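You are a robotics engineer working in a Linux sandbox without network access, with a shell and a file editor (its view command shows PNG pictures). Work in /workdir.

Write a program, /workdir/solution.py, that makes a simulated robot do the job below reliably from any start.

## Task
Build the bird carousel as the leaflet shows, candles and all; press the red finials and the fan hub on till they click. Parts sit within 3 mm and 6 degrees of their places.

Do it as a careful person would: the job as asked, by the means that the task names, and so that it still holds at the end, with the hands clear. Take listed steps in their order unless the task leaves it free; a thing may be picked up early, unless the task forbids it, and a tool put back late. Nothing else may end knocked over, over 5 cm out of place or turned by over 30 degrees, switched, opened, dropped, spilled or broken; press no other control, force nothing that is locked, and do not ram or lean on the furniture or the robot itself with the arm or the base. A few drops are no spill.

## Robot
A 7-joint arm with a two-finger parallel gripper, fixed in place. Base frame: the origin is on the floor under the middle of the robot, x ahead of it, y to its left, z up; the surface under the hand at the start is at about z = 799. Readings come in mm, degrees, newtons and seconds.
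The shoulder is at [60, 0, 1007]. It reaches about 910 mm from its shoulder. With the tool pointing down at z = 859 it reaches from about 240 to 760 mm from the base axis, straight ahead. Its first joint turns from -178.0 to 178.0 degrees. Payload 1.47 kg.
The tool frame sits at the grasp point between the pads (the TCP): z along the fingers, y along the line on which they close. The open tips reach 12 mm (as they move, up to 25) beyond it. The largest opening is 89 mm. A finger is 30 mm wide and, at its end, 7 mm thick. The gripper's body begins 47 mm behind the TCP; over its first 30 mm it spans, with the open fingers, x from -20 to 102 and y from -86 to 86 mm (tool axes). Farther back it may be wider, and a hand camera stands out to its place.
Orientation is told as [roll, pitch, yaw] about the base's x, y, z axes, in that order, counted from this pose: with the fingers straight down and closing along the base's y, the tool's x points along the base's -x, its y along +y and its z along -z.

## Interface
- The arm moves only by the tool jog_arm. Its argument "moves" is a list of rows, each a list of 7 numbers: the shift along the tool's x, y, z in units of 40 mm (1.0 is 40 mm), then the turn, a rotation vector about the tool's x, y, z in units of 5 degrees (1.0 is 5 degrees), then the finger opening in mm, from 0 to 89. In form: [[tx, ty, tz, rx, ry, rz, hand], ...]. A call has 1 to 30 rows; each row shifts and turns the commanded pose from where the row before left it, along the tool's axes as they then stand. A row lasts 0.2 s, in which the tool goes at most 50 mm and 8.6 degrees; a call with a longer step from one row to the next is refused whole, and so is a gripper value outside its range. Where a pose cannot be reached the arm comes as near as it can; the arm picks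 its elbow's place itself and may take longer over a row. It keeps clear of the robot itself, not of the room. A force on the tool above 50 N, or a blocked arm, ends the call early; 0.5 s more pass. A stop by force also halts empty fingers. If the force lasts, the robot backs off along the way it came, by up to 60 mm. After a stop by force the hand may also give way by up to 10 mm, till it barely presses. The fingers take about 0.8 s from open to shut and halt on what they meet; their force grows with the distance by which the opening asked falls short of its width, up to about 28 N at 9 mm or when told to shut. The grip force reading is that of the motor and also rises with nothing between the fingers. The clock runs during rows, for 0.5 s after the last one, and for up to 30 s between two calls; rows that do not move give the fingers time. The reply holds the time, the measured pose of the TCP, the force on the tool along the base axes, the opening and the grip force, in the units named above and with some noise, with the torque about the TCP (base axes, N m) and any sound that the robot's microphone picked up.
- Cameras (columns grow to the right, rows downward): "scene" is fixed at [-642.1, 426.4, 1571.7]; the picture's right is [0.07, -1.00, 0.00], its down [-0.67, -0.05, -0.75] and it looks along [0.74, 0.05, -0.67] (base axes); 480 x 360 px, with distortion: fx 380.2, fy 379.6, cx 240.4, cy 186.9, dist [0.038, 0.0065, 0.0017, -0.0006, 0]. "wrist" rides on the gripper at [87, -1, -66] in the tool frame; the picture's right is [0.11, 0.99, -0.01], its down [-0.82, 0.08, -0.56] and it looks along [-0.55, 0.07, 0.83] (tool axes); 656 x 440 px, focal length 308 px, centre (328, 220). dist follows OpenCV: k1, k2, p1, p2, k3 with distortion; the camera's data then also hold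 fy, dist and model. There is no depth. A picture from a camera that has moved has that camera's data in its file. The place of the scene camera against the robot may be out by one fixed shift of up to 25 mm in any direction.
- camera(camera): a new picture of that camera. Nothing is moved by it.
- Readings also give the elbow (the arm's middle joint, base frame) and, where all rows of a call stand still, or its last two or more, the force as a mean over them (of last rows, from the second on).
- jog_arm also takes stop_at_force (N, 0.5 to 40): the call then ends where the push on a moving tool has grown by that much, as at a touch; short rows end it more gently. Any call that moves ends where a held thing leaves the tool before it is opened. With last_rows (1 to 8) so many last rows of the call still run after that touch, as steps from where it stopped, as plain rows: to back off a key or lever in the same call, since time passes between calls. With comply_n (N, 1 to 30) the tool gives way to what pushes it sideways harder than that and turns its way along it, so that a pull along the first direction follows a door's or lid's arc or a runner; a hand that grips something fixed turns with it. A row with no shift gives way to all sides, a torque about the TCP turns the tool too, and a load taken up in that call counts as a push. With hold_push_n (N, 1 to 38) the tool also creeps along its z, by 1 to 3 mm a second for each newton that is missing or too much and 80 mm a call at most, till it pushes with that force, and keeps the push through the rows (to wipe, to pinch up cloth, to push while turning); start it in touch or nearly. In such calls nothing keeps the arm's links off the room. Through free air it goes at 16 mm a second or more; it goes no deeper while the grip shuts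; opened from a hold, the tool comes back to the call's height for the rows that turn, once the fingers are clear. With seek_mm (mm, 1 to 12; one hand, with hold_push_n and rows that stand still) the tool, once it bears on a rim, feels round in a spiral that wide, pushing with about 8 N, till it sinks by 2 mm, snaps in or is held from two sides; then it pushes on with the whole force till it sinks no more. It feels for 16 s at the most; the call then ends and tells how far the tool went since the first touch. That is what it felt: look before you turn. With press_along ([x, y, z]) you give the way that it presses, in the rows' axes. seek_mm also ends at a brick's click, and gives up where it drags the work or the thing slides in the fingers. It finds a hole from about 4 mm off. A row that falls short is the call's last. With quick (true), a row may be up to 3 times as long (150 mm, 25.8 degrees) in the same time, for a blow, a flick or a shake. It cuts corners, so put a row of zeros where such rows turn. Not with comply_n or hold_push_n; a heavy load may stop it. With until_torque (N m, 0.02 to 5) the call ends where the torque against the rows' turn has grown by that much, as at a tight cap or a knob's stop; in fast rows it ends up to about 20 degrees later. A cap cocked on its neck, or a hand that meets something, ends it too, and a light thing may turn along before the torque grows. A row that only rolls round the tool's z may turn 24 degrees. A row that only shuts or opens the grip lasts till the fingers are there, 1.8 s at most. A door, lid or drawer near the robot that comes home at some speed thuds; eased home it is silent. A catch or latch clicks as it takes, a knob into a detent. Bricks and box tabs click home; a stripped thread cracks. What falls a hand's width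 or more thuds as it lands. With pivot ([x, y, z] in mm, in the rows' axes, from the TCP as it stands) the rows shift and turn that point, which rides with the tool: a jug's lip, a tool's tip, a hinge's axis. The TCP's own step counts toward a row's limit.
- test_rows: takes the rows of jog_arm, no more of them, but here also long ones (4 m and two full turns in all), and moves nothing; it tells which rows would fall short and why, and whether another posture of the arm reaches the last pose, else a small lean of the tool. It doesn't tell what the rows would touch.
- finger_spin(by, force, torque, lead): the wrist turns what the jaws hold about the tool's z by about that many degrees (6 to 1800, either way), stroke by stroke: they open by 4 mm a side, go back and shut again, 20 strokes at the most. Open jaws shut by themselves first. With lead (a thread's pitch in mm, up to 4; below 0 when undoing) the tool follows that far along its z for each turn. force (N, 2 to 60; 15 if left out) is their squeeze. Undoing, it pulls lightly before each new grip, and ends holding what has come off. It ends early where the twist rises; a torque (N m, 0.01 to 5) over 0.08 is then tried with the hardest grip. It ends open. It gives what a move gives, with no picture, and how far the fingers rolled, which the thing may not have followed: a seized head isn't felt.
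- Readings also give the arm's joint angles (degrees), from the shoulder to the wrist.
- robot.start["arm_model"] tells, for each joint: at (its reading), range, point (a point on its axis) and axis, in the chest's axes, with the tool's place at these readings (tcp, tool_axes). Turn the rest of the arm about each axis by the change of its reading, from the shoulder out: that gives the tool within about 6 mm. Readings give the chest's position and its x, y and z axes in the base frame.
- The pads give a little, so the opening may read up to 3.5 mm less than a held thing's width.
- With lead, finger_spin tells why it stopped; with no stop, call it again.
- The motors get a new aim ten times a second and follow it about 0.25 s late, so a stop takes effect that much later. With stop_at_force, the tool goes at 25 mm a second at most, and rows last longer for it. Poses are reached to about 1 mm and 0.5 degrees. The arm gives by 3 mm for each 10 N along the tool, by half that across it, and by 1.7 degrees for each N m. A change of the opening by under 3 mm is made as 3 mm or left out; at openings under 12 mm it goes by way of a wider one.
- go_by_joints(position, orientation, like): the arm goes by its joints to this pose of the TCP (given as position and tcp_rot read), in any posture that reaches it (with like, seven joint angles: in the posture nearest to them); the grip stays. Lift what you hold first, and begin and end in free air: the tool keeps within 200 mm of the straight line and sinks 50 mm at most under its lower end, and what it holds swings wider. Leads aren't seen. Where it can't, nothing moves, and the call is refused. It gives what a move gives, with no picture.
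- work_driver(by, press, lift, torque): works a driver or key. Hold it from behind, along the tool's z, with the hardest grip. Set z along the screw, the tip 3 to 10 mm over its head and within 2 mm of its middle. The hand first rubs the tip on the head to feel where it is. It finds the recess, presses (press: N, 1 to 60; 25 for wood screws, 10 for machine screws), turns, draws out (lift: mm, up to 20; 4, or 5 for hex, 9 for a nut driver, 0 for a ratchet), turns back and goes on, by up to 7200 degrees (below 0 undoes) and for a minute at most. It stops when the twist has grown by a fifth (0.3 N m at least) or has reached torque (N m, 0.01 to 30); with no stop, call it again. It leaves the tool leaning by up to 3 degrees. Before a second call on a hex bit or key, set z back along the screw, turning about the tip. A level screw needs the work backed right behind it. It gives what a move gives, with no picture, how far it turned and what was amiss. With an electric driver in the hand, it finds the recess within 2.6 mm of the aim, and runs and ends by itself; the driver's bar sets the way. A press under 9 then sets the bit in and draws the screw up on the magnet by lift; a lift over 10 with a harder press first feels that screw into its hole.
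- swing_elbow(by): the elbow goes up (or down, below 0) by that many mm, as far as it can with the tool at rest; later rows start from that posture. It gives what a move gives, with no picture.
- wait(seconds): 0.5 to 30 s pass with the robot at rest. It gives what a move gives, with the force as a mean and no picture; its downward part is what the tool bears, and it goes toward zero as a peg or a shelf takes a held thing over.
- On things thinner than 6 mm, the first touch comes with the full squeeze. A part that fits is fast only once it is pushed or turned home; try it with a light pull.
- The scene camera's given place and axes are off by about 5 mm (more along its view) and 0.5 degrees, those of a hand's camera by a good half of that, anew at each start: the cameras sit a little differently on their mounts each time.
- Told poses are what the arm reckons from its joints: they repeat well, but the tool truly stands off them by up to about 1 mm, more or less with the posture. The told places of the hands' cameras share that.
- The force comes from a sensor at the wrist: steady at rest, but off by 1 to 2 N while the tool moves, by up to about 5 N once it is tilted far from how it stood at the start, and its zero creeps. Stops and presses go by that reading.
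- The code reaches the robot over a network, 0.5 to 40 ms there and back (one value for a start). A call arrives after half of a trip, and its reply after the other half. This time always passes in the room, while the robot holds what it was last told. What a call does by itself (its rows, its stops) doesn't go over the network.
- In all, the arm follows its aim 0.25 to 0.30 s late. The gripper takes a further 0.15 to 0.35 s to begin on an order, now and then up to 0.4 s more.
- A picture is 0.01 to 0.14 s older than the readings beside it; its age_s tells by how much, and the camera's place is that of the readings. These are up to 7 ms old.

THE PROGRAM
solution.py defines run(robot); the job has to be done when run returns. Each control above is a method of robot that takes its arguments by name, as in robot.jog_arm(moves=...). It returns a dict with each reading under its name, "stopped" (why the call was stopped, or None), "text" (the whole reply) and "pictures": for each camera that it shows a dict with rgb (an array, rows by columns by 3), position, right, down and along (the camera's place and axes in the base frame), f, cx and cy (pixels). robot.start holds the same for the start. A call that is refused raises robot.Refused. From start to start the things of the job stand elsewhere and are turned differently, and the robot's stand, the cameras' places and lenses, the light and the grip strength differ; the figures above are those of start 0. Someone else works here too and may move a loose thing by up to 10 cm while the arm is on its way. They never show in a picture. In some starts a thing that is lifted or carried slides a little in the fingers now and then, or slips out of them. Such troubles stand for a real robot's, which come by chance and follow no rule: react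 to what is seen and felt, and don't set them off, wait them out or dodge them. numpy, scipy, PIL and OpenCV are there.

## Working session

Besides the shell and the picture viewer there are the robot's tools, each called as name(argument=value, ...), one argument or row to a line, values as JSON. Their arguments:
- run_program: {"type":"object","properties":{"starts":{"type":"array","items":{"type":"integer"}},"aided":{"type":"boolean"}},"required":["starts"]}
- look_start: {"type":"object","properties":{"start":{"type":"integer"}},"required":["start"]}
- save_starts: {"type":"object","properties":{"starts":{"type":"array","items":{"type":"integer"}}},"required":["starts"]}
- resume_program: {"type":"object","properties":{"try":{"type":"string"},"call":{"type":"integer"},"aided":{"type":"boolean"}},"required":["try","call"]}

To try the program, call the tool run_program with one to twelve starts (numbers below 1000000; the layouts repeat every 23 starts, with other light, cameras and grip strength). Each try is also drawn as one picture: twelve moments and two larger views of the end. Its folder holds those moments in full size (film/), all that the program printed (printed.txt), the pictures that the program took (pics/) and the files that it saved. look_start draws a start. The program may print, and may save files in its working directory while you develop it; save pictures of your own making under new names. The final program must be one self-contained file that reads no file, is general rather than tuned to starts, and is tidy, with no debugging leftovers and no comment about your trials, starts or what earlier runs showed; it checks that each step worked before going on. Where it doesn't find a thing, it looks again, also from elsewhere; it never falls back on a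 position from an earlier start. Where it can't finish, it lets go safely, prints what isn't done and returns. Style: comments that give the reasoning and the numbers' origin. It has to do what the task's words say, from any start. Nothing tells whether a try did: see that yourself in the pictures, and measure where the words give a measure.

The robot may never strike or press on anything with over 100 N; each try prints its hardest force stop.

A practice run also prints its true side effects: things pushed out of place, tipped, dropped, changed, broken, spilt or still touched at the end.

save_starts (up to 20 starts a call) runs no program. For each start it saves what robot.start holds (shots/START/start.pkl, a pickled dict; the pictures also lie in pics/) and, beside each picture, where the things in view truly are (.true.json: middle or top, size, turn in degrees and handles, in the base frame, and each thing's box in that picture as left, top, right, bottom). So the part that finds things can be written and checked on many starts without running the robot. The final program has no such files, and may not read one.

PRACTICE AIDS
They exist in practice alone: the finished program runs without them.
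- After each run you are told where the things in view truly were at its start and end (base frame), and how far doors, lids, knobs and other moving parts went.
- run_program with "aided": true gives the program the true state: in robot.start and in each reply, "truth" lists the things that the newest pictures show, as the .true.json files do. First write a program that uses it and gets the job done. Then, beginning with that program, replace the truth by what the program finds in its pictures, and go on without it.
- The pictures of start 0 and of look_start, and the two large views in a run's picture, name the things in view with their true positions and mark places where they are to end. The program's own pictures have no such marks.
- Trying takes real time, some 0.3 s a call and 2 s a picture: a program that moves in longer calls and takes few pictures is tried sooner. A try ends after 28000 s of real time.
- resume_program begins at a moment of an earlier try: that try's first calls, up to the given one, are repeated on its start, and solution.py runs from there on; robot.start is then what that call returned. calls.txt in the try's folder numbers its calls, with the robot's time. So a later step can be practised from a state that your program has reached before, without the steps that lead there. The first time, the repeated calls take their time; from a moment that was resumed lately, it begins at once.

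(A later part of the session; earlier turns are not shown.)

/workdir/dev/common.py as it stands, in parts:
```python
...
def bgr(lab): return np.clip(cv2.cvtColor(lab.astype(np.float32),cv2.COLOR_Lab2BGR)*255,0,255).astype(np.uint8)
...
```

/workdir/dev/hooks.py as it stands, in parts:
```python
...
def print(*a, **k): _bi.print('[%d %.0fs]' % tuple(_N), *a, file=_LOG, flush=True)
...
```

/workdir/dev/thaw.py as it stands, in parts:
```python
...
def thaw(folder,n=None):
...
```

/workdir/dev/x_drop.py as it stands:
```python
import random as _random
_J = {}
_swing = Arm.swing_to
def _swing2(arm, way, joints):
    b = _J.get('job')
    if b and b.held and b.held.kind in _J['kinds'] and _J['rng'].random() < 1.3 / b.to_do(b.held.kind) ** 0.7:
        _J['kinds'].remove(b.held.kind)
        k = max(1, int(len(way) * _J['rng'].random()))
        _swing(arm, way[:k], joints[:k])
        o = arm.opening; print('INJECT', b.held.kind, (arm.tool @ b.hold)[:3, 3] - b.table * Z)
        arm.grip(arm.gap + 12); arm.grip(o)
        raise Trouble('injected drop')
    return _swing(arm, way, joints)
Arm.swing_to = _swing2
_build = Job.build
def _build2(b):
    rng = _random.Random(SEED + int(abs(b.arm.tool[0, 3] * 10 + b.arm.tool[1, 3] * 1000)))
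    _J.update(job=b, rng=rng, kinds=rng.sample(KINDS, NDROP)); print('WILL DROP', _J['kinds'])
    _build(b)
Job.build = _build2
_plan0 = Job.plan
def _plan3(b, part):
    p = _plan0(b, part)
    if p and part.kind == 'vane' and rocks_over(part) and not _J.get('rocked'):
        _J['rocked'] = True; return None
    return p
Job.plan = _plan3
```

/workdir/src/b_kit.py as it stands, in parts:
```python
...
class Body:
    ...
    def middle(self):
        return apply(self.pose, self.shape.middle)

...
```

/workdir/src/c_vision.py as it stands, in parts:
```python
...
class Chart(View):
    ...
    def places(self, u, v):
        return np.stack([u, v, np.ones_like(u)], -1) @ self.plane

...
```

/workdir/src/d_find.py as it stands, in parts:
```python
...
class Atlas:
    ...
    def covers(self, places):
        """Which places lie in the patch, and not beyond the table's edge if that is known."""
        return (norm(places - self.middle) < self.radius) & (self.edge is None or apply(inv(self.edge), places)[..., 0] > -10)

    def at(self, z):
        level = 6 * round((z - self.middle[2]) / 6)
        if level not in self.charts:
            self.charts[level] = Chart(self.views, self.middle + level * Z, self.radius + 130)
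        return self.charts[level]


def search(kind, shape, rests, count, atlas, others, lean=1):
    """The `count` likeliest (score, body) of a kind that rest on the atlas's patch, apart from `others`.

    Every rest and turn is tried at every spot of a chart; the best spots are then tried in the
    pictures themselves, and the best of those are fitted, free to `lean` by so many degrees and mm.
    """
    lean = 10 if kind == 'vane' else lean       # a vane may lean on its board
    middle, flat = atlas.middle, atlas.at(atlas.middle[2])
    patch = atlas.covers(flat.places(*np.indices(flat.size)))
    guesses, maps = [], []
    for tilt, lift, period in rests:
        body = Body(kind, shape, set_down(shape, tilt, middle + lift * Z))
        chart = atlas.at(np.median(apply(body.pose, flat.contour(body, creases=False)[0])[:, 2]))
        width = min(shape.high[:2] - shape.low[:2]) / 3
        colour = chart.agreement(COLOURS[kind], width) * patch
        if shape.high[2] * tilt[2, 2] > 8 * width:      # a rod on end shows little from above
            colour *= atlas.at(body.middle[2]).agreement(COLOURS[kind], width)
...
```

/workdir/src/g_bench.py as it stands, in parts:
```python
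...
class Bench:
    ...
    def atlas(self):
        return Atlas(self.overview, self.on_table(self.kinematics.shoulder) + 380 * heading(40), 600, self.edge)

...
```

```bash
cd /workdir && cat src/h_job.py
```

```text
# ---------------------------------------------------------------------------------------------
# The job
# ---------------------------------------------------------------------------------------------

# For each kind: what it goes on, its places there, and how far it slides from the first touch to home.
BRIDGE_SEAT = SOCKET_TOP - PILLAR_FOOT + PILLAR_SHOULDER
SEATS = {
    'turntable': ('base', [shift(PLATE_TOP * Z)], SOCKET_TOP - PLATE_TOP),
    'bird': ('turntable', [shift(at + DISC_TOP * Z) @ turn(Z, bearing(at) + 90) for at in PINS], PIN_TOP - DISC_TOP),
    'candle': ('base', [shift(at + PLATE_TOP * Z) for at in CUPS], SOCKET_TOP - PLATE_TOP),
    'pillar': ('base', [shift(at + (SOCKET_TOP - PILLAR_FOOT) * Z) for at in SOCKETS], PILLAR_FOOT),
    'bridge': ('base', [shift(BRIDGE_SEAT * Z)], PLATE_TOP + SPINDLE_TOP - BRIDGE_SEAT),
    'finial': ('bridge', [shift(at + BRIDGE_TOP * Z) for at in SOCKETS], PILLAR_TOP - PILLAR_SHOULDER - BRIDGE_TOP),
    'hub': ('turntable', [shift(COLLAR_TOP * Z)], SPINDLE_TOP - COLLAR_TOP),
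    'vane': ('hub', [turn(Z, 60 * k) @ shift((HUB_HOLE, 0, HUB_TOP)) for k in range(6)], VANE_PEG)}
CLICKING = ('finial', 'hub')
STOOD_IN = ('bird', 'candle', 'vane')      # nothing holds these down, and they can be set right at any time
PATIENCE = 24           # steps without a part more in place; finding a dropped part and turning it over takes about 8
# Where to try for a hole that is not where it was seen: rings a peg's play apart.
FEELING = [0 * X] * 2 + [heading(a) for a in range(0, 360, 60)] + [2 * heading(a) for a in range(0, 360, 36)]


def rocks_over(part):
    """Whether it is a bird lying on its beak or a vane on its blade's edge; rocked over, both are easier to pinch."""
    up = part.pose[2, :3]
    return part.kind == 'bird' and up[0] < -0.1 or part.kind == 'vane' and up[1] < -0.94


class Job(Bench):
    # ----- Choosing

    def seats(self, part, exact=True):
        """The places in the carousel that are still free for a part, in every turn that will do."""
        kind = part.kind
        on, seats, _ = SEATS[kind]
        taken = [body.pose[:3, 3] for body in self.besides(part) if body.kind == kind]
        places = []
        for parent, seat, yaw in itertools.product(self.built, seats, SAME_TO_HOLD.get(kind, ROUND)):
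            seat = pose(seat[:3, :3], seat[:3, 3] * self.scale) @ turn(Z, yaw)
            if parent.kind == on and all(norm((parent.pose @ seat)[:3, 3] - point) > 8 for point in taken):
                # Turntable and hub spin freely, but if the hand can, they go on as the leaflet draws them.
                unlike = exact and yaw % {'turntable': 180, 'hub': 60}.get(kind, 1) > 0
                places.append(Place(parent.pose @ seat, 5 * unlike, (parent, seat)))
        return places

    def entry(self, kind):
        return SEATS[kind][2] * self.scale

    def free_spot(self, part):
        """The place on the table with the most room for a leaning hand."""
        foot = self.on_table(self.kinematics.shoulder)
        spots = foot + lattice(600, 20)
        spots = spots[(apply(inv(self.edge), spots)[:, 0] > 90) & np.any([view.shows(spots) for view in self.overview], 0)]
        points = self.planner(part).room.points[::5]
        return max(spots, key=lambda spot: np.min(norm((points - spot)[:, :2]) - 0.6 * (points[:, 2] - self.table))
                   - abs(norm(spot - foot) - 470) / 8)

    def lay_bys(self, part):
        return self.ways_to_lay(part, tuple(self.free_spot(part)))

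    @functools.cache
    def ways_to_lay(self, part, spot):
        """Poses at a spot to let go of a part in; each costs as much as going on from how it will then lie."""
        alike = SAME_TO_HOLD.get(part.kind, ROUND)
        downs = np.array([apply(turn(Z, yaw) @ turn(Y, tilt), Z) for tilt in range(2, 180, 8)
                          for yaw in np.arange(0, 1 if alike is ROUND else 360 / len(alike), 8 / heading(tilt)[1])])
        ends, falls = part.shape.topple(downs)
        rests = np.argmax(angle(ends[:, None], ends) < 22, 1)

        @functools.cache
        def onward(rest, yaw):
            T = set_down(part.shape, turn(Z, yaw) @ inv(frame(-ends[rest], (1, 2, 3))), spot)
            plan = self.plan_from(part, T, self.seats(part, False))
            return T, min(plan.cost, 20) if plan else 20 + angle(ends[rest], -Z) / 6

        places = []
        for (down, rest, fall), yaw in itertools.product(zip(downs, rests, falls), range(0, 360, 45)):
            # The fingers jog it as they open and it may swing on past a shallow rest, so it is judged by
            # the worst that some degrees either way can do; the more of them, the longer this has gone on.
            margin = min(20 + self.idle, 10 + 2 * angle(down, ends[rest]))
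            near = (angle(downs, down) < margin) | (angle(downs, ends[rest]) < 12)
            cost = fall / 2 + max(onward(other, yaw)[1] for other in set(rests[near]))
            T = set_down(part.shape, onward(rest, yaw)[0] @ swing(down, ends[rest]), spot)
            places += [Place(T @ turn(Z, same), cost) for same in alike]
        least = min(place.cost for place in places)
        return [Place(place.pose, place.cost - least) for place in places]

    def plan_from(self, part, T, goals):
        starts = [Place(T @ turn(Z, yaw)) for yaw in SAME_TO_HOLD.get(part.kind, ROUND)]
        grasps = grasps_for(part.kind, part.shape, goals[0].seat is None)
        return self.planner(part).plan(grasps, starts, goals, self.entry(part.kind) + 35)

    def can_take(self, part, T):
        return self.plan_from(part, T, [Place(T)]) is not None

    def plan(self, part):
        """A plan to bring the part to its place or, if it lies too awkwardly for that, to turn it over."""
        plan = self.plan_from(part, part.pose, self.seats(part, False))
        # A round bird at the very edge of the pads could pop out; turned first, it can mostly be held better.
        poor = plan is None or (part.kind == 'bird' and plan.grasp.cost > 2.2 and not self.idle)
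        if poor and self.can_take(part, part.pose):
            plan = self.plan_from(part, part.pose, self.lay_bys(part)) or plan
        return plan

    def choose(self, kind):
        """The part of a kind to take next and its plan, which is None if no part can be got at."""
        def covered(part):
            points = part.points
            others = np.vstack([body.points for body in self.besides(part) if body.kind in PARTS])
            distance, k = cKDTree(points[:, :2]).query(others[:, :2])
            return np.any((distance < 1) & (others[:, 2] > points[k, 2]))

        # What lies askew has few grasps, so it goes first, while the carousel still has the most room.
        options = []
        for part in sorted(self.loose(kind), key=lambda body: (covered(body), round(body.pose[2, 2], 1))):
            if kind == 'vane' and part.pose[2, 2] < 0.995:
                # From high up, a vane on its back can pass for one the right way up.
                part = self.look_afresh(part, 30)
            plan = self.plan(part)
            if plan:
                options.append((plan.cost, (part, plan)))
                if plan.cost < 3 or part.pose[2, 2] < 0.995:
                    break
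        return cheapest(options) if options else (part, None)

    # ----- Handling

    def come_near(self, visit, stop):
        """Go to one of a visit's stops, looking on the way. If that fails, the visit stays shunned."""
        self.shunned.append(visit.stops[0])
        views = self.come_to(visit.stops[stop], visit.joints[stop])
        self.shunned.pop()
        return views

    def reach_for(self, part, plan):
        """Lay the open fingers round a part. Returns the plan, made anew if from close by it lies otherwise, and the tool pose."""
        arm = self.arm
        for _ in range(3):
            arm.opening, on_part = plan.take.opening, inv(part.pose) @ plan.take.stops[0]
            views = self.come_near(plan.take, 1)
            self.confirm(part, views)
            tool = part.pose @ on_part
            if part.kind == 'turntable':
                self.find_pins(part, views)
            print('reach spare %.2f' % self.room(part).spare(tool, arm.opening))
            if self.room(part).spare(tool, arm.opening) > -0.3:     # the arm's give takes up a graze of 1 mm
                arm.jog(tool, step=5, stop_at_force=6)
                return plan, tool
            plan = self.plan(part)
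            if plan is None:
                break
        raise Trouble(f'a {part.kind} lies more awkwardly than it seemed')

    def take(self, part, plan, tool):
        arm, visit = self.arm, plan.take
        self.shunned.append(tool)
        if apart(arm.tool, tool)[0] > 3:
            raise Trouble(f'the hand met something on its way to a {part.kind}')
        arm.grip(plan.grasp.width - 16)         # the full squeeze comes at 9 mm under the width
        print('took', part.kind, 'gap', arm.gap, 'width %.1f' % plan.grasp.width, 'off', (inv(tool) @ arm.tool)[:3, 3])
        # A vane's stem gets up to 6.5 mm narrower as it rolls.
        if not -(7.5 if part.kind == 'vane' else 2.5) < arm.gap - plan.grasp.width < 2.5 or arm.gap < 3:
            arm.grip(visit.opening)
            raise Trouble(f'the fingers did not close on a {part.kind} as they should')
        self.shunned.pop()
        # Closing, the pads centre the part between them, but do not move it along them.
        self.held, self.taken_at = part, visit
        self.hold = self.first_hold = shift((inv(arm.tool) @ tool)[:3, 3] * (1, 0, 1)) @ inv(tool) @ part.pose
        arm.move(shift(LIFT * Z) @ arm.aim, step=8)
        if self.refit_held(self.look()) < 0.25:
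            arm.jog(tool, step=5, stop_at_force=3)
            self.let_go(visit.opening)
            self.look_afresh(part, 60)
            raise Trouble(f'a {part.kind} did not sit in the fingers as it should')

    def let_go(self, opening):
        arm, part = self.arm, self.held
        part.pose, self.held = arm.tool @ self.hold, None
        arm.grip(max(opening, arm.gap + 4))
        arm.move(arm.aim @ shift(-BACK_OFF * Z), step=10)

    def visit_with_held(self, places, rise):
        """Where nothing else will do, as between two vanes, the fingers may graze something as they open."""
        planner, on_part = self.planner(), inv(self.hold)
        return planner.to_give(on_part, self.arm.gap, places, rise) or planner.to_give(on_part, self.arm.gap - 4, places, rise)

    def set_aside(self):
        """Put the held part down on free table, or else where it came from, and see how it has come to rest."""
        arm, part = self.arm, self.held
        visit = self.visit_with_held(self.lay_bys(part), LIFT) or self.taken_at
        self.shunned.append(visit.stops[0])
        self.travel(visit.stops[2], visit.joints[2])
        if visit.place.cost < 15:       # a mere makeshift stays shunned, so that the next one is another
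            self.shunned.pop()
        if not arm.jog(shift(8 * Z) @ visit.stops[0], step=5, stop_at_force=4):
            arm.jog(visit.stops[0], step=1.2, stop_at_force=2)
        self.let_go(visit.opening)
        self.look_afresh(part, 60)

    def visit_to_push(self, part, way):
        """Where to set the shut fingertips down behind a part, to push it along `way`; None without room."""
        planner, lane = self.planner(part), frame(Z, way, self.on_table(part.middle))
        x, y, z = apply(inv(lane), part.points).T
        rear = x[(np.abs(y) < 4) & (z > 4)].min(initial=0)
        places = [Place(lane @ shift((rear - back, side, 2 + abs(lean) / 8)) @ turn(Z, yaw) @ turn(X, lean),
                        back / 4 + abs(side) / 2)
                  for back, side, yaw, lean in itertools.product((12, 16, 20), (0, -4, 4, -7, 7), range(0, 360, 90),
                                                                 range(-30, 31, 15))]
        # The hand needs room all along its way, so the things round it are smeared the other way.
        smeared = [planner.room.points - t * way for t in (0, 0.4, 0.8, 1.2)]
        planner.room = Room(np.vstack(smeared + [part.points]), self.table)
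        return planner.visit(planner.options(frame(-Z, X, tip_reach(0) * Z), 0, places), [0], LIFT)

    def push_clear(self, part):
        """Push a part away from what it lies too close to, but not towards the table's edge."""
        arm, others, points = self.arm, cKDTree(self.room(part).points), part.points[::4]

        def inland(way):
            return apply(inv(self.edge), points + way)[:, 0].min()

        def crowding(way):
            return sum(np.mean(1 / (others.query(points + t * way)[0] + 2) ** 2) for t in (0.15, 0.4, 0.7, 1))

        ways = [length * heading(a) for length in (20, 40) for a in ROUND]
        ways = sorted((way for way in ways if inland(way) > min(20, inland(0))), key=crowding)
        # If the hand has no room for any of the good ways, even a nudge along or against something is a change.
        for way in sorted(ways[:16], key=lambda way: not self.can_take(part, shift(way) @ part.pose)) + ways[16:]:
            visit = self.visit_to_push(part, way)
            if visit:
                arm.opening = 0
                self.confirm(part, self.come_near(visit, 2))
                self.shunned.append(visit.stops[0])     # a second push should be another one
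                arm.jog(visit.stops[0], step=4, stop_at_force=3)
                print('shove down', (arm.tool - visit.stops[0])[:3, 3], way)
                if apart(arm.tool, visit.stops[0])[0] < 3:
                    arm.jog(shift(way + 5 * unit(way)) @ arm.aim, step=3, stop_at_force=5)
                print('shove end', (arm.tool - visit.stops[0])[:3, 3], arm.force)
                arm.move(shift(-3 * unit(way)) @ arm.aim, shift(LIFT * Z - 3 * unit(way)) @ arm.aim, step=8)
                self.stale = crowding(way) > crowding(0 * way) / 2      # that may have pushed other things along
                self.look_afresh(part, 70)
                return
        self.stale = True
        raise Trouble(f'the hand cannot get at a {part.kind}')

    def short_of(self, goal):
        """How far the held part still is above a pose. One that has slipped may have dropped right in."""
        return -np.inf if self.slipped() else (self.arm.tool @ self.hold - goal)[2, 3]

    def lower(self, aim, entry, force, enough):
        """Feel the held part into its hole; it begins to enter `entry` mm above the pose that aim() sees."""
        arm, goal = self.arm, aim([])
        for attempt, offset in enumerate(FEELING):
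            arm.line_up(shift(offset) @ goal @ shift((entry + 3) * Z) @ inv(self.hold),
                        apply(self.hold, self.held.shape.low[2] * Z))
            tip = lambda: apply(arm.tool @ self.hold, self.held.shape.low[2] * Z) - apply(goal, self.held.shape.low[2] * Z)
            e0 = tip()
            stopped = arm.jog(shift(-(entry + 2 + force / 3) * Z) @ arm.aim, step=1.2, stop_at_force=force)
            print('lower', self.held.kind, attempt, offset[:2], 'before', e0, 'after', tip(), 'entry %.1f' % entry, bool(stopped))
            if self.short_of(goal) < enough:
                return goal
            arm.move(shift(round(entry + 3 - self.short_of(goal)) * Z) @ arm.aim)
            if attempt % 7 == 0:
                view = self.look()
                self.refit_held(view)
                goal = aim([view])
        raise Trouble(f'a {self.held.kind} did not find its hole')

    def slipped(self):
        return self.held is not None and self.arm.gap < self.arm.opening + 3

    def give(self):
        """Put the held part into a free place of its kind. Returns False if this grasp does not allow it."""
        arm, part = self.arm, self.held
        entry = self.entry(part.kind)
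        for _ in range(4):
            visit = self.visit_with_held(self.seats(part), entry + 35)
            if visit is None:
                return False
            parent, seat = visit.place.seat
            views = self.come_near(visit, 2)
            self.refit_held(views[-1])
            self.refit_carousel(views)

            def aim(more):
                self.confirm(parent, views + more)
                return parent.pose @ seat

            if max(apart(aim([]) @ inv(self.hold), visit.stops[0])) < 5:
                break
        if part.kind == 'bridge':
            for body in self.all_of('turntable') + self.all_of('pillar'):
                self.refit(body, views)
            tops = [apply(body.pose, PILLAR_TOP * self.scale * Z) for body in self.all_of('pillar')]
            tip = apply(self.all_of('turntable')[0].pose, (SPINDLE_TOP - 6) * self.scale * Z)
            goal = parent.pose @ seat
            print('bridge', tip - goal[:3, 3], np.mean(tops, 0) - goal[:3, 3], wrap(bearing(tops[0] - tops[1]) - bearing(goal[:3, 0]), 180), norm(tops[0] - tops[1]) / self.scale)
            self.lower(lambda more: shift((tip - goal[:3, 3]) * (1, 1, 0) + 24 * self.scale * Z) @ goal, entry - 24 * self.scale, 3, 2)
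            entry = 20 * self.scale
        clicks = arm.clicks
        goal = self.lower(aim, entry, 3 if part.kind in ('bird', 'vane') else 7, entry - 3.5)
        if part.kind in CLICKING:
            # The pads hold about 16 N. A tighter fit slides in them and is pressed from above afterwards,
            # for a finger that slid down onto the bridge's end would lever the far pillar out.
            arm.push(25, lambda: arm.clicks > clicks or self.short_of(goal) < -0.5)
        else:
            arm.push(12, lambda: self.short_of(goal) < 1.2)
        print('short', self.short_of(goal))
        self.let_go(visit.opening)
        part.pose, part.parent, part.seat, part.fast = goal, parent, seat, part.kind in CLICKING and arm.clicks > clicks
        self.built.append(part)
        self.check_seated(part)
        return True

    def seated(self, part):
        """Whether a part is believed to be within the task's 3 mm and 6 degrees, with a margin for the camera.

        A peg that is home holds its part within 3.5 degrees, which is closer than a lean can be seen;
        only a bird can turn farther, on its round pin.
        """
        off = inv(part.parent.pose @ part.seat) @ part.pose
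        proud = part.kind in CLICKING and not part.fast     # it may stand high till it is pressed
        print('seated', part.kind, off[:3, 3], np.degrees(rotvec(off)))
        return (norm(off[:3, 3] * (1, 1, not proud)) < 2.5 and angle(off[:3, 2], Z) < 8
                and (part.kind != 'bird' or abs(bearing(off[:3, 0])) < 4.5))

    def check_seated(self, part):
        """See that a part is in its place, from here or else from other sides; if not, it counts as loose again."""
        views, facing = [self.look()], bearing(part.middle - self.kinematics.shoulder)
        if part.kind in ('bird', 'vane'):       # these show little from behind the hand, and best from above
            views += self.look_at(part.middle, 220, leans=(20,))
        for side in (-90, 90, 0, None):
            self.refit_carousel(views)
            self.refit(part.parent, views)
            seen = self.refit(part, views)
            if seen and self.seated(part):
                return
            if side is not None:
                views += self.look_at(part.middle, 240, facing + side + np.array([-30, 0, 30]), (-20, 0))
        if not part.fast:       # pulling at a part that has clicked would lift all that it is fixed to
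            self.built.remove(part)
            part.parent = None
            if not seen:
                self.lose(part)
        raise Trouble(f'a {part.kind} did not stay in its place')

    def touch(self, part, spot, yaws, confirm, run_up=14 * Z):
        """Come down on a spot (a pose) with the shut fingertips, till they meet the part. Returns whether there was room."""
        arm, tips, before = self.arm, frame(-Z, X, tip_reach(0) * Z), part.middle
        visit = self.planner(part).to_give(tips, 0, [Place(spot @ turn(Z, yaw)) for yaw in yaws], LIFT)
        if visit is None:
            return False
        arm.opening = 0
        confirm(self.come_near(visit, 2))
        if norm(part.middle - before) > 5:
            raise Trouble(f'a {part.kind} is not where it was')
        tool = shift(part.middle - before) @ visit.stops[0]
        arm.move(shift(run_up) @ tool)
        arm.jog(shift(-5 * unit(run_up)) @ tool, step=1.5, stop_at_force=3)
        print('press touch', (arm.tool - tool)[:3, 3])
        return True

    def rock(self, part):
        """Rock a part over into the next way of lying, by pressing on its high end. Returns whether there was room."""
        if part.kind == 'bird':
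            high = apply(part.pose, TAIL * self.scale)
            spot, run_up = frame(Z, part.pose[:3, 2], self.on_table(high) + 11 * self.scale * Z), 14 * Z
        else:       # the fingertips follow the blade's upper edge round its lower one
            high, low = apply(part.pose, BLADE_EDGES * self.scale)
            across = heading(bearing(high - low))
            spot = frame(Z, across, low + norm(high - low) * across + 12 * Z)
            run_up = 1.3 * (high - spot[:3, 3])
        if not self.touch(part, spot, (0, 180), lambda views: self.confirm(part, views), run_up):
            return False
        self.arm.move(shift(15 * Z) @ self.arm.aim, step=2)
        self.look_afresh(part, 30 if part.kind == 'bird' else 60)
        return True

    def press(self, part):
        """Press a part home with the shut fingertips, till it clicks; push fits take up to 35 N."""
        arm, clicks = self.arm, self.arm.clicks
        if not self.touch(part, part.pose @ shift(part.shape.high[2] * Z), ROUND, self.refit_carousel):
            raise Trouble(f'there is no room to press a {part.kind}')
        part.fast = arm.push(40, lambda: arm.clicks > clicks)
        arm.move(shift(LIFT * Z) @ arm.aim)
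        self.check_seated(part)

    # ----- The whole job

    def to_do(self, kind):
        return PARTS[kind] - sum(body.kind == kind and body.fast == (kind in CLICKING) for body in self.built)

    def advance(self, kind):
        """Do the next thing that is needed for a kind, from whatever state the last one has left."""
        if self.slipped():
            part, self.held = self.held, None
            part.pose, self.stale = self.arm.tool @ self.hold, True
            self.lose(part)
        self.back_away()
        unpressed = [body for body in self.built if body.kind in CLICKING and not body.fast]
        if self.base is None:
            self.survey()
        elif self.held:
            self.set_aside()
        elif self.stale:
            self.survey_again()
        elif unpressed:
            self.press(unpressed[0])
        elif self.missing(kind):
            self.hunt(kind)
        else:
            part, plan = self.choose(kind)
            if rocks_over(part) and not (plan and plan.give.place.seat) and self.rock(part):
                return
            if plan:
                plan, tool = self.reach_for(part, plan)
                self.take(part, plan, tool)
                if plan.give.place.seat:
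                    self.give()
            elif self.idle:
                self.push_clear(part)
            else:
                self.stale = True       # a nook between parts that are gone by now may have passed for clutter

    def inspect(self):
        """Look at the carousel from all round. Parts that are merely stood in may have been jogged."""
        views = self.look_round_carousel()
        self.refit_carousel(views)
        doubted = [part for part in self.built[1:] if not (self.refit(part, views) and self.seated(part))]
        print('INSPECT', [part.kind for part in doubted])
        for part in doubted:
            if part.kind in STOOD_IN:
                self.check_seated(part)
            else:
                print(f'A {part.kind} was put in its place, but can no longer be seen to be there.')

    def build(self):
        """Work through the leaflet's steps in their order, for as long as that makes headway."""
        least, step = np.inf, None
        while self.idle < PATIENCE:
            left = [kind for kind in PARTS for _ in range(self.to_do(kind))]
            after_mishap = len(left) < least and self.idle > 1      # a dropped part may have jogged others
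            least, self.idle = min(least, len(left)), 0 if len(left) < least else self.idle + 1
            try:
                if after_mishap or step in STOOD_IN and step not in left:
                    self.inspect()
                if not left:
                    return
                step = left[0]
                self.advance(step)
            except (Trouble, self.arm.robot.Refused) as trouble:
                print(f'Looking again: {trouble}.')

    def finish(self):
        """Put down whatever is still held, lift the hand clear, and tell what is not done."""
        arm = self.arm

        def put_down_here():
            if self.held and not self.slipped():
                arm.jog(shift((self.table - arm.tool[2, 3]) * Z) @ arm.tool, step=5, stop_at_force=3)
                self.let_go(arm.gap + 8)

        def lift_clear():
            arm.move(self.planner().raised(arm.tool, arm.joints, self.table + ALOFT)[0])

        holding = self.held is not None and not self.slipped()
        for step in [self.back_away] + [self.set_aside] * holding + [put_down_here, lift_clear]:
            try:
                step()
            except (Trouble, self.arm.robot.Refused) as trouble:
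                print(f'While clearing up: {trouble}.')
        left = [f'{self.to_do(kind)} of {count} {kind}' for kind, count in PARTS.items() if self.to_do(kind)]
        print(f'Not in place: {", ".join(left)}.' if left else 'The carousel is built.')


def run(robot):
    job = Job(robot)
    try:
        job.build()
    finally:
        job.finish()
```

```bash
cd /workdir && ls runs/043_start1 | head -30; cat dev/thaw.py; cat dev/t_one.py; ls shots/1
```

```text
calls.pkl
calls.txt
film
film.png
held.pkl
ims.pkl
log.txt
overview125.pkl
overview194.pkl
overview253.pkl
overview310.pkl
overview386.pkl
overview489.pkl
overview547.pkl
overview614.pkl
overview64.pkl
overview675.pkl
overview732.pkl
overview800.pkl
pics
printed.txt
snap125.pkl
snap167.pkl
snap194.pkl
snap224.pkl
snap253.pkl
snap283.pkl
snap310.pkl
snap327.pkl
snap359.pkl
exec(open('/workdir/dev/common.py').read())
cv2.setNumThreads(1)
def thaw(folder,n=None):
    folder='/workdir/runs/'+folder
    ns=sorted(int(g.split('snap')[-1][:-4]) for g in glob.glob(folder+'/snap*.pkl'))
    n=ns[0] if n is None else ns[-1] if n<0 else n
    f = pickle.load(open('%s/snap%d.pkl' % (folder, n), 'rb'))
    b = Job.__new__(Job); b.gone = []; b.stale = False; b.lean = b.idle = 0; b.taken_at = None; b.__dict__.update(f['d']); b.arm = Arm.__new__(Arm); b.arm.__dict__.update(f['arm'])
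    b.kinematics = Kinematics.__new__(Kinematics); b.kinematics.__dict__.update(f['kin'])
    b.shapes = {k: Shape(v, b.scale) for k, v in SOLIDS.items()}; b.bodies = [Body(k, b.shapes[k], frame(T[:3, 2], T[:3, 0], T[:3, 3])) for k, T, _ in f['bodies']]
    for x, (_, _, p) in zip(b.bodies, f['bodies']): x.parent = None if p is None else b.bodies[p]
    for i, x in enumerate(b.bodies): x.seat = f['seats'][i] if 'seats' in f else x.parent and inv(x.parent.pose) @ x.pose
    b.built = [b.bodies[i] for i in f['built']]; b.base = b.built[0]; b.held = None if f['held'] is None else b.bodies[f['held']]
    ov = max(k for k in (int(g.split('overview')[-1][:-4]) for g in glob.glob(folder + '/overview*.pkl')) if k <= n)
    b.overview = [View(*a, b.mount_error) for a in pickle.load(open('%s/overview%d.pkl' % (folder, ov), 'rb'))]
    return b
def plan_view(b,mid=None,radius=420,k=2,text=''):
    mid=np.array([350,300,0.]) if mid is None else mid
    c=Chart(b.overview,b.on_table(mid)+12*Z,radius); im=cv2.resize(bgr(c.lab),None,fx=k,fy=k)
    def dots(P,col):
        for p in c.project(P): cv2.circle(im,tuple(int((a+.5)*k) for a in p),0,col,-1)
    dots(b.clutter,(255,0,255))
    for x in b.bodies: dots(apply(x.pose,c.contour(x,None,1.0,False)[0]),(0,255,0))
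    return label(im,text)
def run_views(run,b):
    """call number -> lazy View"""
    C=pickle.load(open('/workdir/runs/%s/calls.pkl'%run,'rb')); cams=[c[0] for c in C if c[1]=='camera']
    F=sorted(glob.glob('/workdir/runs/%s/pics/*wrist.png'%run),key=lambda f:int(f.split('/')[-1].split('_')[0]))[-len(cams):]
    def get(n):
        f=F[cams.index(n)]; p=json.load(open(f[:-4]+'.json')); p=p.get('camera',p) if isinstance(p.get('camera'),dict) else p; p['rgb']=cv2.imread(f)[...,::-1]
        gap=([89]+[c[3]['finger_gap'] for c in C if c[0]<n and 'finger_gap' in c[3]])[-1]
        return View(p,told_camera(p)@inv(b.arm.mount),gap,b.mount_error)
    return cams,get
exec(open('/workdir/dev/thaw.py').read())
b=thaw(sys.argv[1],int(sys.argv[2]))
for part in b.loose(sys.argv[3]):
    t=time.time(); p=b.plan(part)
    print(part.middle,'%.0fs'%(time.time()-t),p and (p.grasp.width,p.grasp.cost,p.take.cost,p.give.cost,bool(p.give.place.seat),angle(p.take.stops[0][:3,2],-Z),angle(p.give.stops[0][:3,2],-Z)))
    if not p: print([a for a in ROUND if b.visit_to_push(part,20*heading(a))])
pics
start.pkl
```

```bash
cd /workdir && cat > dev/t_edge.py <<'E'
exec(open('/workdir/dev/thaw.py').read())
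b=thaw(sys.argv[1],int(sys.argv[2]))
print(b.edge.round(2))
print([(x.kind,x.middle.round()) for x in b.bodies])
a=b.atlas(); flat=a.at(a.middle[2]); P=flat.places(*np.indices(flat.size)); print(P.shape, flat.lab.shape)
m=a.covers(P); im=bgr(flat.lab); im[~m]//=3
cv2.imwrite('/workdir/tmp/m.png',cv2.resize(im,(800,800)))
E
python3 dev/t_edge.py 043_start1 64; grep -n "def places" -A6 src/c_vision.py
```

```text
[[  0.7   -0.72   0.   225.49]
 [  0.72   0.7    0.   262.14]
 [  0.     0.     1.   807.35]
 [  0.     0.     0.     1.  ]]
[('base', array([328., 368., 824.])), ('bird', array([293., 238., 828.])), ('bridge', array([438., 103., 814.])), ('finial', array([524., 113., 818.])), ('finial', array([601.,  -7., 818.])), ('hub', array([437., 207., 818.])), ('vane', array([226., 501., 830.])), ('vane', array([ 30., 493., 815.])), ('vane', array([120., 564., 831.])), ('board', array([173., 532., 818.]))]
(731, 731, 3) (731, 731, 3)
155:    def places(self, u, v):
156-        return np.stack([u, v, np.ones_like(u)], -1) @ self.plane
157-
158-    def lay(self, view, image):
159-        """An image of the view's, as it falls on the chart's plane."""
160-        rays = self.plane @ view.back[:3, :3].T + np.outer(Z, view.back[:3, 3])
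161-        lens = np.array([view.focal * X, view.focal * Y, [*view.centre, 1]])
```

View /workdir/tmp/m.png

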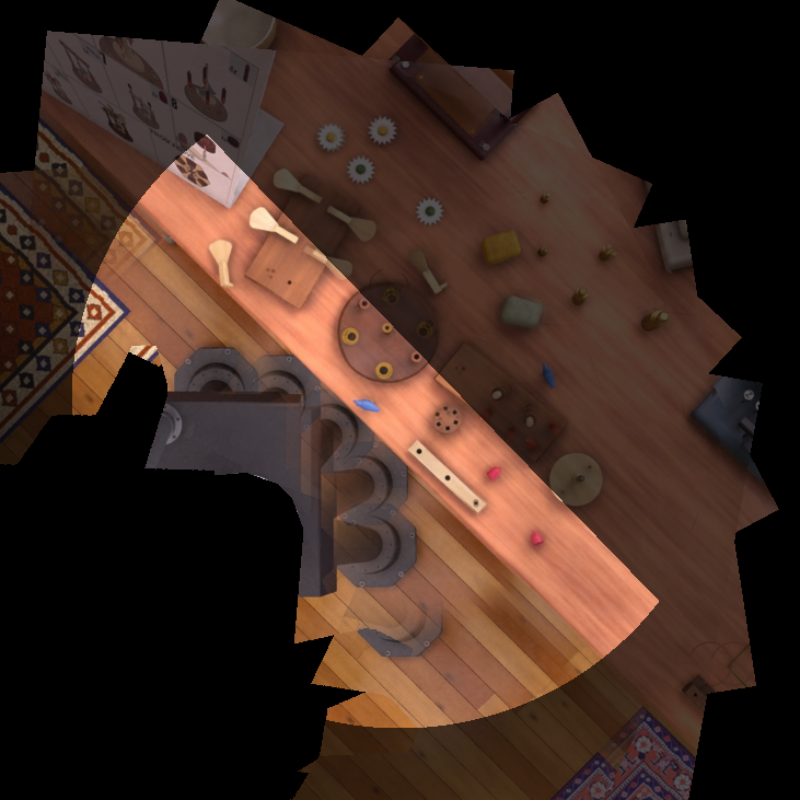

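```bash
cd /workdir && cat src/a_geom.py; sed -n 135,200p src/c_vision.py
```

```text
import collections
import functools
import itertools

import cv2
import numpy as np
from numpy.linalg import inv
from scipy import ndimage
from scipy.spatial import ConvexHull, cKDTree
from scipy.spatial.transform import Rotation

X, Y, Z = np.eye(3)


# ---------------------------------------------------------------------------------------------
# Poses (4 x 4 matrices; millimetres and degrees)
# ---------------------------------------------------------------------------------------------

def norm(v):
    return np.linalg.norm(v, axis=-1)


def unit(v):
    v = np.asarray(v, float)
    return v / np.maximum(norm(v), 1e-12)[..., None]


def pose(rotation=np.eye(3), position=(0, 0, 0)):
    T = np.eye(4)
    T[:3, :3], T[:3, 3] = rotation, position
    return T


def shift(v):
    return pose(position=v)


def spin(vector):
    """The pose that turns by a rotation vector in radians."""
    return pose(cv2.Rodrigues(np.array(vector, float))[0])


def turn(axis, degrees):
    return spin(unit(axis) * np.radians(degrees))


def about(point, T):
    """The motion T, made about `point` instead of the origin."""
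    return shift(point) @ T @ shift(-np.asarray(point))


def apply(T, points):
    return np.asarray(points) @ T[:3, :3].T + T[:3, 3]


def rotvec(T):
    return Rotation.from_matrix(T[:3, :3]).as_rotvec()


def angle(a, b):
    return np.degrees(np.arccos(np.clip(np.sum(unit(a) * unit(b), -1), -1, 1)))


def heading(degrees):
    return np.array([np.cos(np.radians(degrees)), np.sin(np.radians(degrees)), 0.0])


def bearing(v):
    return np.degrees(np.arctan2(v[1], v[0]))


def wrap(degrees, period=360):
    return (degrees + period / 2) % period - period / 2


def frame(z, x, position=(0, 0, 0)):
    """The pose with its z along `z` and its x as near to `x` as can be."""
    z = unit(z)
    y = unit(np.cross(z, x))
    return pose(np.column_stack([np.cross(y, z), y, z]), position)


def swing(a, b):
    """The least turn that takes direction a to direction b."""
    return turn(np.cross(a, b), angle(a, b))


def apart(A, B):
    """Distance and angle between two poses."""
    return norm(A[:3, 3] - B[:3, 3]), np.degrees(norm(rotvec(inv(A) @ B)))


def cheapest(options):
    """The item of the (cost, item) pair with the least cost."""
    return min(options, key=lambda option: option[0])[1]


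def between(A, B, t):
    T = A @ spin(rotvec(inv(A) @ B) * t)
    T[:3, 3] = A[:3, 3] + t * (B[:3, 3] - A[:3, 3])
    return T


# ---------------------------------------------------------------------------------------------
# Shapes
# ---------------------------------------------------------------------------------------------

def loft(rings):
    """Corners and triangles of the closed solid through rings that run anticlockwise."""
    rings = np.asarray(rings, float)
    count, n = rings.shape[:2]
    i, j = np.arange(n), (np.arange(n) + 1) % n
    last = (count - 1) * n
    faces = [np.c_[np.full(n, count * n), j, i], np.c_[np.full(n, count * n + 1), last + i, last + j]]
    for k in range(0, last, n):
        faces += [np.c_[k + i, k + j, k + n + j], np.c_[k + i, k + n + j, k + n + i]]
    return np.vstack([*rings, rings[0].mean(0), rings[-1].mean(0)]), np.vstack(faces)


def lathe(profile, at=(0, 0, 0), sides=20):
    """A turned solid from its (radius, height) pairs, bottom first."""
    circle = np.array([heading(360 * k / sides) for k in range(sides)])
    circle /= 1 - (np.pi / sides) ** 2 / 3      # the polygon's mean radius is then the circle's
    return loft([circle * r + Z * z + at for r, z in profile])


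def prism(outline, low, high, T=np.eye(4)):
    return loft([apply(T, [(x, y, z) for x, y in outline]) for z in (low, high)])


def block(low, high, T=np.eye(4)):
    (x0, y0, z0), (x1, y1, z1) = low, high
    return prism([(x0, y0), (x1, y0), (x1, y1), (x0, y1)], z0, z1, T)


class Shape:
    """A triangle mesh that can tell which of its edges a camera sees."""

    def __init__(self, solids, scale=1.0):
        starts = np.cumsum([0] + [len(corners) for corners, _ in solids])
        self.scale, self.corners = scale, np.vstack([corners for corners, _ in solids]) * scale
        self.faces = np.vstack([faces + k for (_, faces), k in zip(solids, starts)])
        a, b, c = self.corners[self.faces.T]
        cross = np.cross(b - a, c - a)
        self.normals, self.areas = unit(cross), norm(cross) / 2
        self.offsets = np.sum(self.normals * a, 1)
        # The solids are closed, so after sorting each edge comes twice in a row, once per face.
        edges = np.sort(self.faces[:, [0, 1, 1, 2, 2, 0]].reshape(-1, 2), 1)
        order = np.lexsort(edges.T)
        self.edges, self.sides = edges[order[::2]], order.reshape(-1, 2) // 3
        self.sharp = angle(*self.normals[self.sides.T]) > 55
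        self.low, self.high = self.corners.min(0), self.corners.max(0)
        self.middle = (self.low + self.high) / 2
        self.radius = norm(self.corners - self.middle).max()

    def skin(self, spacing):
        """Points spread evenly over the surface, and their normals."""
        total = np.cumsum(self.areas)
        face = np.searchsorted(total, np.arange(spacing ** 2 / 2, total[-1], spacing ** 2))
        weights = np.random.default_rng(0).dirichlet((1, 1, 1), len(face))
        return np.einsum('nk,nkj->nj', weights, self.corners[self.faces[face]]), self.normals[face]

    def points(self):
        """The surface as a cloud of points, for telling what comes near it."""
        cell = 2.5 if self.areas.sum() < 20000 else 4
        points = np.vstack([self.corners, self.skin(cell / 2.5)[0]])
        return points[np.unique(np.round(points / cell), axis=0, return_index=True)[1]]

    def topple(self, downs):
        """Let go on a table with each of these directions down: (direction down at rest, mm of fall)."""
        volumes = self.areas * self.offsets
        centroid = volumes @ self.corners[self.faces].sum(1) / 4 / volumes.sum()
        corners = self.corners[ConvexHull(self.corners).vertices] - centroid
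        heights = np.max(downs @ corners.T, 1)
        for _ in range(1500):
            # It tips a little about its lowest corner, whichever that is by now.
            lowest = corners[np.argmax(downs @ corners.T, 1)]
            downs = unit(downs - 0.03 / self.radius * (lowest - np.sum(lowest * downs, 1, keepdims=True) * downs))
        return downs, heights - np.max(downs @ corners.T, 1)

    def hides(self, eye, points, slack=0.7):
        """Which points lie behind the shape as seen from `eye` (all in the shape's frame)."""
        hidden = np.zeros(len(points), bool)
        rays = unit(points - eye)
        near = np.flatnonzero(norm(np.cross(self.middle - eye, rays)) < self.radius)
        if len(near):
            height = self.normals @ eye - self.offsets
            front = np.flatnonzero(height > 0)
            a, b, c = self.corners[self.faces[front].T] - eye
            r = rays[near]
            i, j = np.nonzero((r @ np.cross(a, b).T <= 0) & (r @ np.cross(b, c).T <= 0)
                              & (r @ np.cross(c, a).T <= 0))
            i, j = near[i], front[j]
            depth = height[j] / np.maximum(-np.sum(rays[i] * self.normals[j], 1), 1e-9)
            hidden[i[depth < norm(points[i] - eye) - slack]] = True
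        return hidden

    def outline(self, eye, spacing, creases=True):
        """Points on the edges seen from `eye`: (edge, share along it, point, outward, on the rim)."""
        front = (self.normals @ eye > self.offsets)[self.sides]
        rim = front[:, 0] != front[:, 1]
        seen = np.flatnonzero(rim | (self.sharp & front[:, 0] & creases))
        a, b = self.corners[self.edges[seen].T]
        across = np.cross(b - a, unit(a - eye))
        length = norm(across)
        total = np.cumsum(length)
        marks = np.arange(spacing / 2, total[-1] if len(seen) else 0, spacing)
        k = np.searchsorted(total, marks)
        share = 1 - (total[k] - marks) / length[k]
        points = a[k] + share[:, None] * (b - a)[k]
        outward = unit(across[k])
        outward[np.sum(outward * self.normals[self.sides[seen[k]]].sum(1), 1) < 0] *= -1
        # A hair outside the edge, so that its own faces do not count as hiding it.
        keep = ~self.hides(eye, points + 0.05 * outward)
        return seen[k][keep], share[keep], points[keep], outward[keep], rim[seen[k]][keep]
    """Pictures laid together on a level plane, as if seen from far above."""

    CELL = 2.0

    def __init__(self, views, middle, radius):
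        far = 1e5
        self.pose = frame(-Z, X, middle + far * Z)
        self.eye, self.back, self.focal = self.pose[:3, 3], inv(self.pose), far / self.CELL
        half = int(radius / self.CELL)
        self.centre, self.size = np.full(2, half), np.full(2, 2 * half + 1)
        self.plane = np.array([X * self.CELL, -Y * self.CELL, middle + half * self.CELL * (Y - X)])
        self.views = views
        total, weights = 0, 1e-12
        for view in views:
            # The most nearly upright view of each spot is least wrong for things off the plane.
            du, dv = np.float32((np.arange(self.size[0]) - self.project(view.eye)[:, None]) * self.CELL / 100)
            weight = self.lay(view, view.clear) * cv2.pow(1 + du ** 2 + dv[:, None] ** 2, -4)
            total, weights = total + self.lay(view, view.lab) * weight[..., None], weights + weight
        self.lab, self.clear = total / weights[..., None], np.uint8(weights > 1e-11)

    def places(self, u, v):
        return np.stack([u, v, np.ones_like(u)], -1) @ self.plane

    def lay(self, view, image):
        """An image of the view's, as it falls on the chart's plane."""
        rays = self.plane @ view.back[:3, :3].T + np.outer(Z, view.back[:3, 3])
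        lens = np.array([view.focal * X, view.focal * Y, [*view.centre, 1]])
        return cv2.warpPerspective(image, (rays @ lens).T, tuple(self.size.tolist()),
                                   flags=cv2.INTER_LINEAR | cv2.WARP_INVERSE_MAP)

    def agreement(self, bounds, width):
        """0 to 1: how far the views agree that a patch of this width has a colour within the bounds."""
        votes = sum(self.lay(view, np.float32(coloured(view.lab, bounds) * view.clear)) for view in self.views)
        share = votes / (sum(self.lay(view, view.clear) for view in self.views) + np.float32(0.3))
        return np.minimum(1.7 * cv2.blur(share, (1 + 2 * int(width / 2 / self.CELL),) * 2), 1)

    def scan(self, body):
        """Share of the contour on edges, with the body's middle moved to each pixel in turn."""
        pixels, directions = self.stencil(body)
        n = self.size[0]
        total = np.zeros((n, n), np.uint16)
        for (u, v), k in zip(np.round(pixels - self.project(body.middle)).astype(int), directions):
            total[max(-v, 0):n - v, max(-u, 0):n - u] += self.ridges[k, max(v, 0):n + v, max(u, 0):n + u]
        return total / np.float32(255 * len(pixels))


def sweep(body, views, offsets):
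    """Share of the body's contour that lies on edges, for each of many small shifts of the body."""
    hits, count = np.zeros(len(offsets)), np.zeros(len(offsets))
    for view in views:
        pixels, directions = view.stencil(body)
        cells = view.cells(pixels + (view.project(body.middle + offsets) - view.project(body.middle))[:, None])
        clear = view.clear[cells]
        hits += np.sum(view.ridges[(directions, *cells)] * clear, 1) / 255
        count += clear.sum(1)
    return hits / (count + 5)


def lattice(radius, step, heights=(0,)):
    ticks = np.arange(-int(radius / step), int(radius / step) + 1) * step
    offsets = np.array(list(itertools.product(ticks, ticks, heights)), float)
    return offsets[norm(offsets[:, :2]) <= radius]


def fit(body, views, others, slack, axes=None, reaches=(5, 3, 2, 1.3, 1, 1), start=None):
    """Pull the body's contour onto the edges. Returns the pose and the share of contour that matched.
```

```bash
cd /workdir && sed -i 's/flat.places(\*np.indices(flat.size)))/flat.places(*np.indices(flat.size)[::-1]))/' src/d_find.py && grep -n "np.indices" src/*.py && sed -i 's/np.indices(flat.size))/np.indices(flat.size)[::-1])/' dev/t_edge.py && cat dev/common.py | head -20 && cat dev/mkd.sh dev/mk.sh dev/build.sh && dev/mkd.sh 2 3 "bird candle pillar finial finial vane vane hub" && python3 dev/t_edge.py 043_start1 64 >/dev/null
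```

```text
src/d_find.py:139:    patch = atlas.covers(flat.places(*np.indices(flat.size)[::-1]))
import os
os.environ.setdefault('OMP_NUM_THREADS','1'); os.environ.setdefault('OPENBLAS_NUM_THREADS','1')
import sys,json,pickle,glob,time
for _f in sorted(glob.glob('/workdir/src/*.py')): exec(compile(open(_f).read(),_f,'exec'))
np.set_printoptions(suppress=True,precision=2,linewidth=160)
R0=np.diag([-1.,1,-1])
def toolpose(r): return pose(Rotation.from_euler('xyz',r['tcp_rot'],degrees=True).as_matrix()@R0,r['position'])
def grid(ims,cols,out):
    H=max(i.shape[0] for i in ims);W=max(i.shape[1] for i in ims)
    ims=[np.dstack([i]*3) if i.ndim==2 else i for i in ims]
    ims=[np.pad(np.clip(i,0,255).astype(np.uint8),((0,H-i.shape[0]),(0,W-i.shape[1]),(0,0))) for i in ims]
    while len(ims)%cols: ims.append(ims[0]*0)
    cv2.imwrite(out,np.vstack([np.hstack(ims[i:i+cols]) for i in range(0,len(ims),cols)]))
def bgr(lab): return np.clip(cv2.cvtColor(lab.astype(np.float32),cv2.COLOR_Lab2BGR)*255,0,255).astype(np.uint8)
def label(im,t,at=(3,14)):
    cv2.putText(im,t,at,0,0.45,(0,0,0),3); cv2.putText(im,t,at,0,0.45,(255,255,255),1); return im
def overlay(view,bodies,others=(),size=400,text='',pad=12):
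    U=[view.project(apply(b.pose,view.contour(b,[o for o in others if o is not b])[0])) for b in bodies]
    uv=np.vstack(U)
    if len(uv)<2: uv=np.array([[0,0],[656,440.]])
#!/bin/bash
# mkd.sh seed ndrop "kinds..." -> dev build with injected drops
cd /workdir; echo "RESUME=None; SEED=$1; NDROP=$2; KINDS='${3:-turntable bird candle pillar bridge finial hub vane}'.split()" > tmp/res.py
dev/build.sh dev/hooks.py tmp/res.py dev/x_drop.py dev/x_run.py
#!/bin/bash
# mk.sh [try call]  -> dev build, optionally resuming from a snapshot
cd /workdir; if [ -n "$1" ]; then echo "RESUME=('/workdir/runs/$1',$2)"; else echo RESUME=None; fi > tmp/res.py
dev/build.sh dev/hooks.py tmp/res.py dev/x_run.py
#!/bin/bash
# usage: build.sh [extra dev files...]   (none = final)
cd /workdir; cat src/*.py "$@" > solution.py; python3 -m py_compile solution.py; wc -l solution.py
2303 solution.py
```

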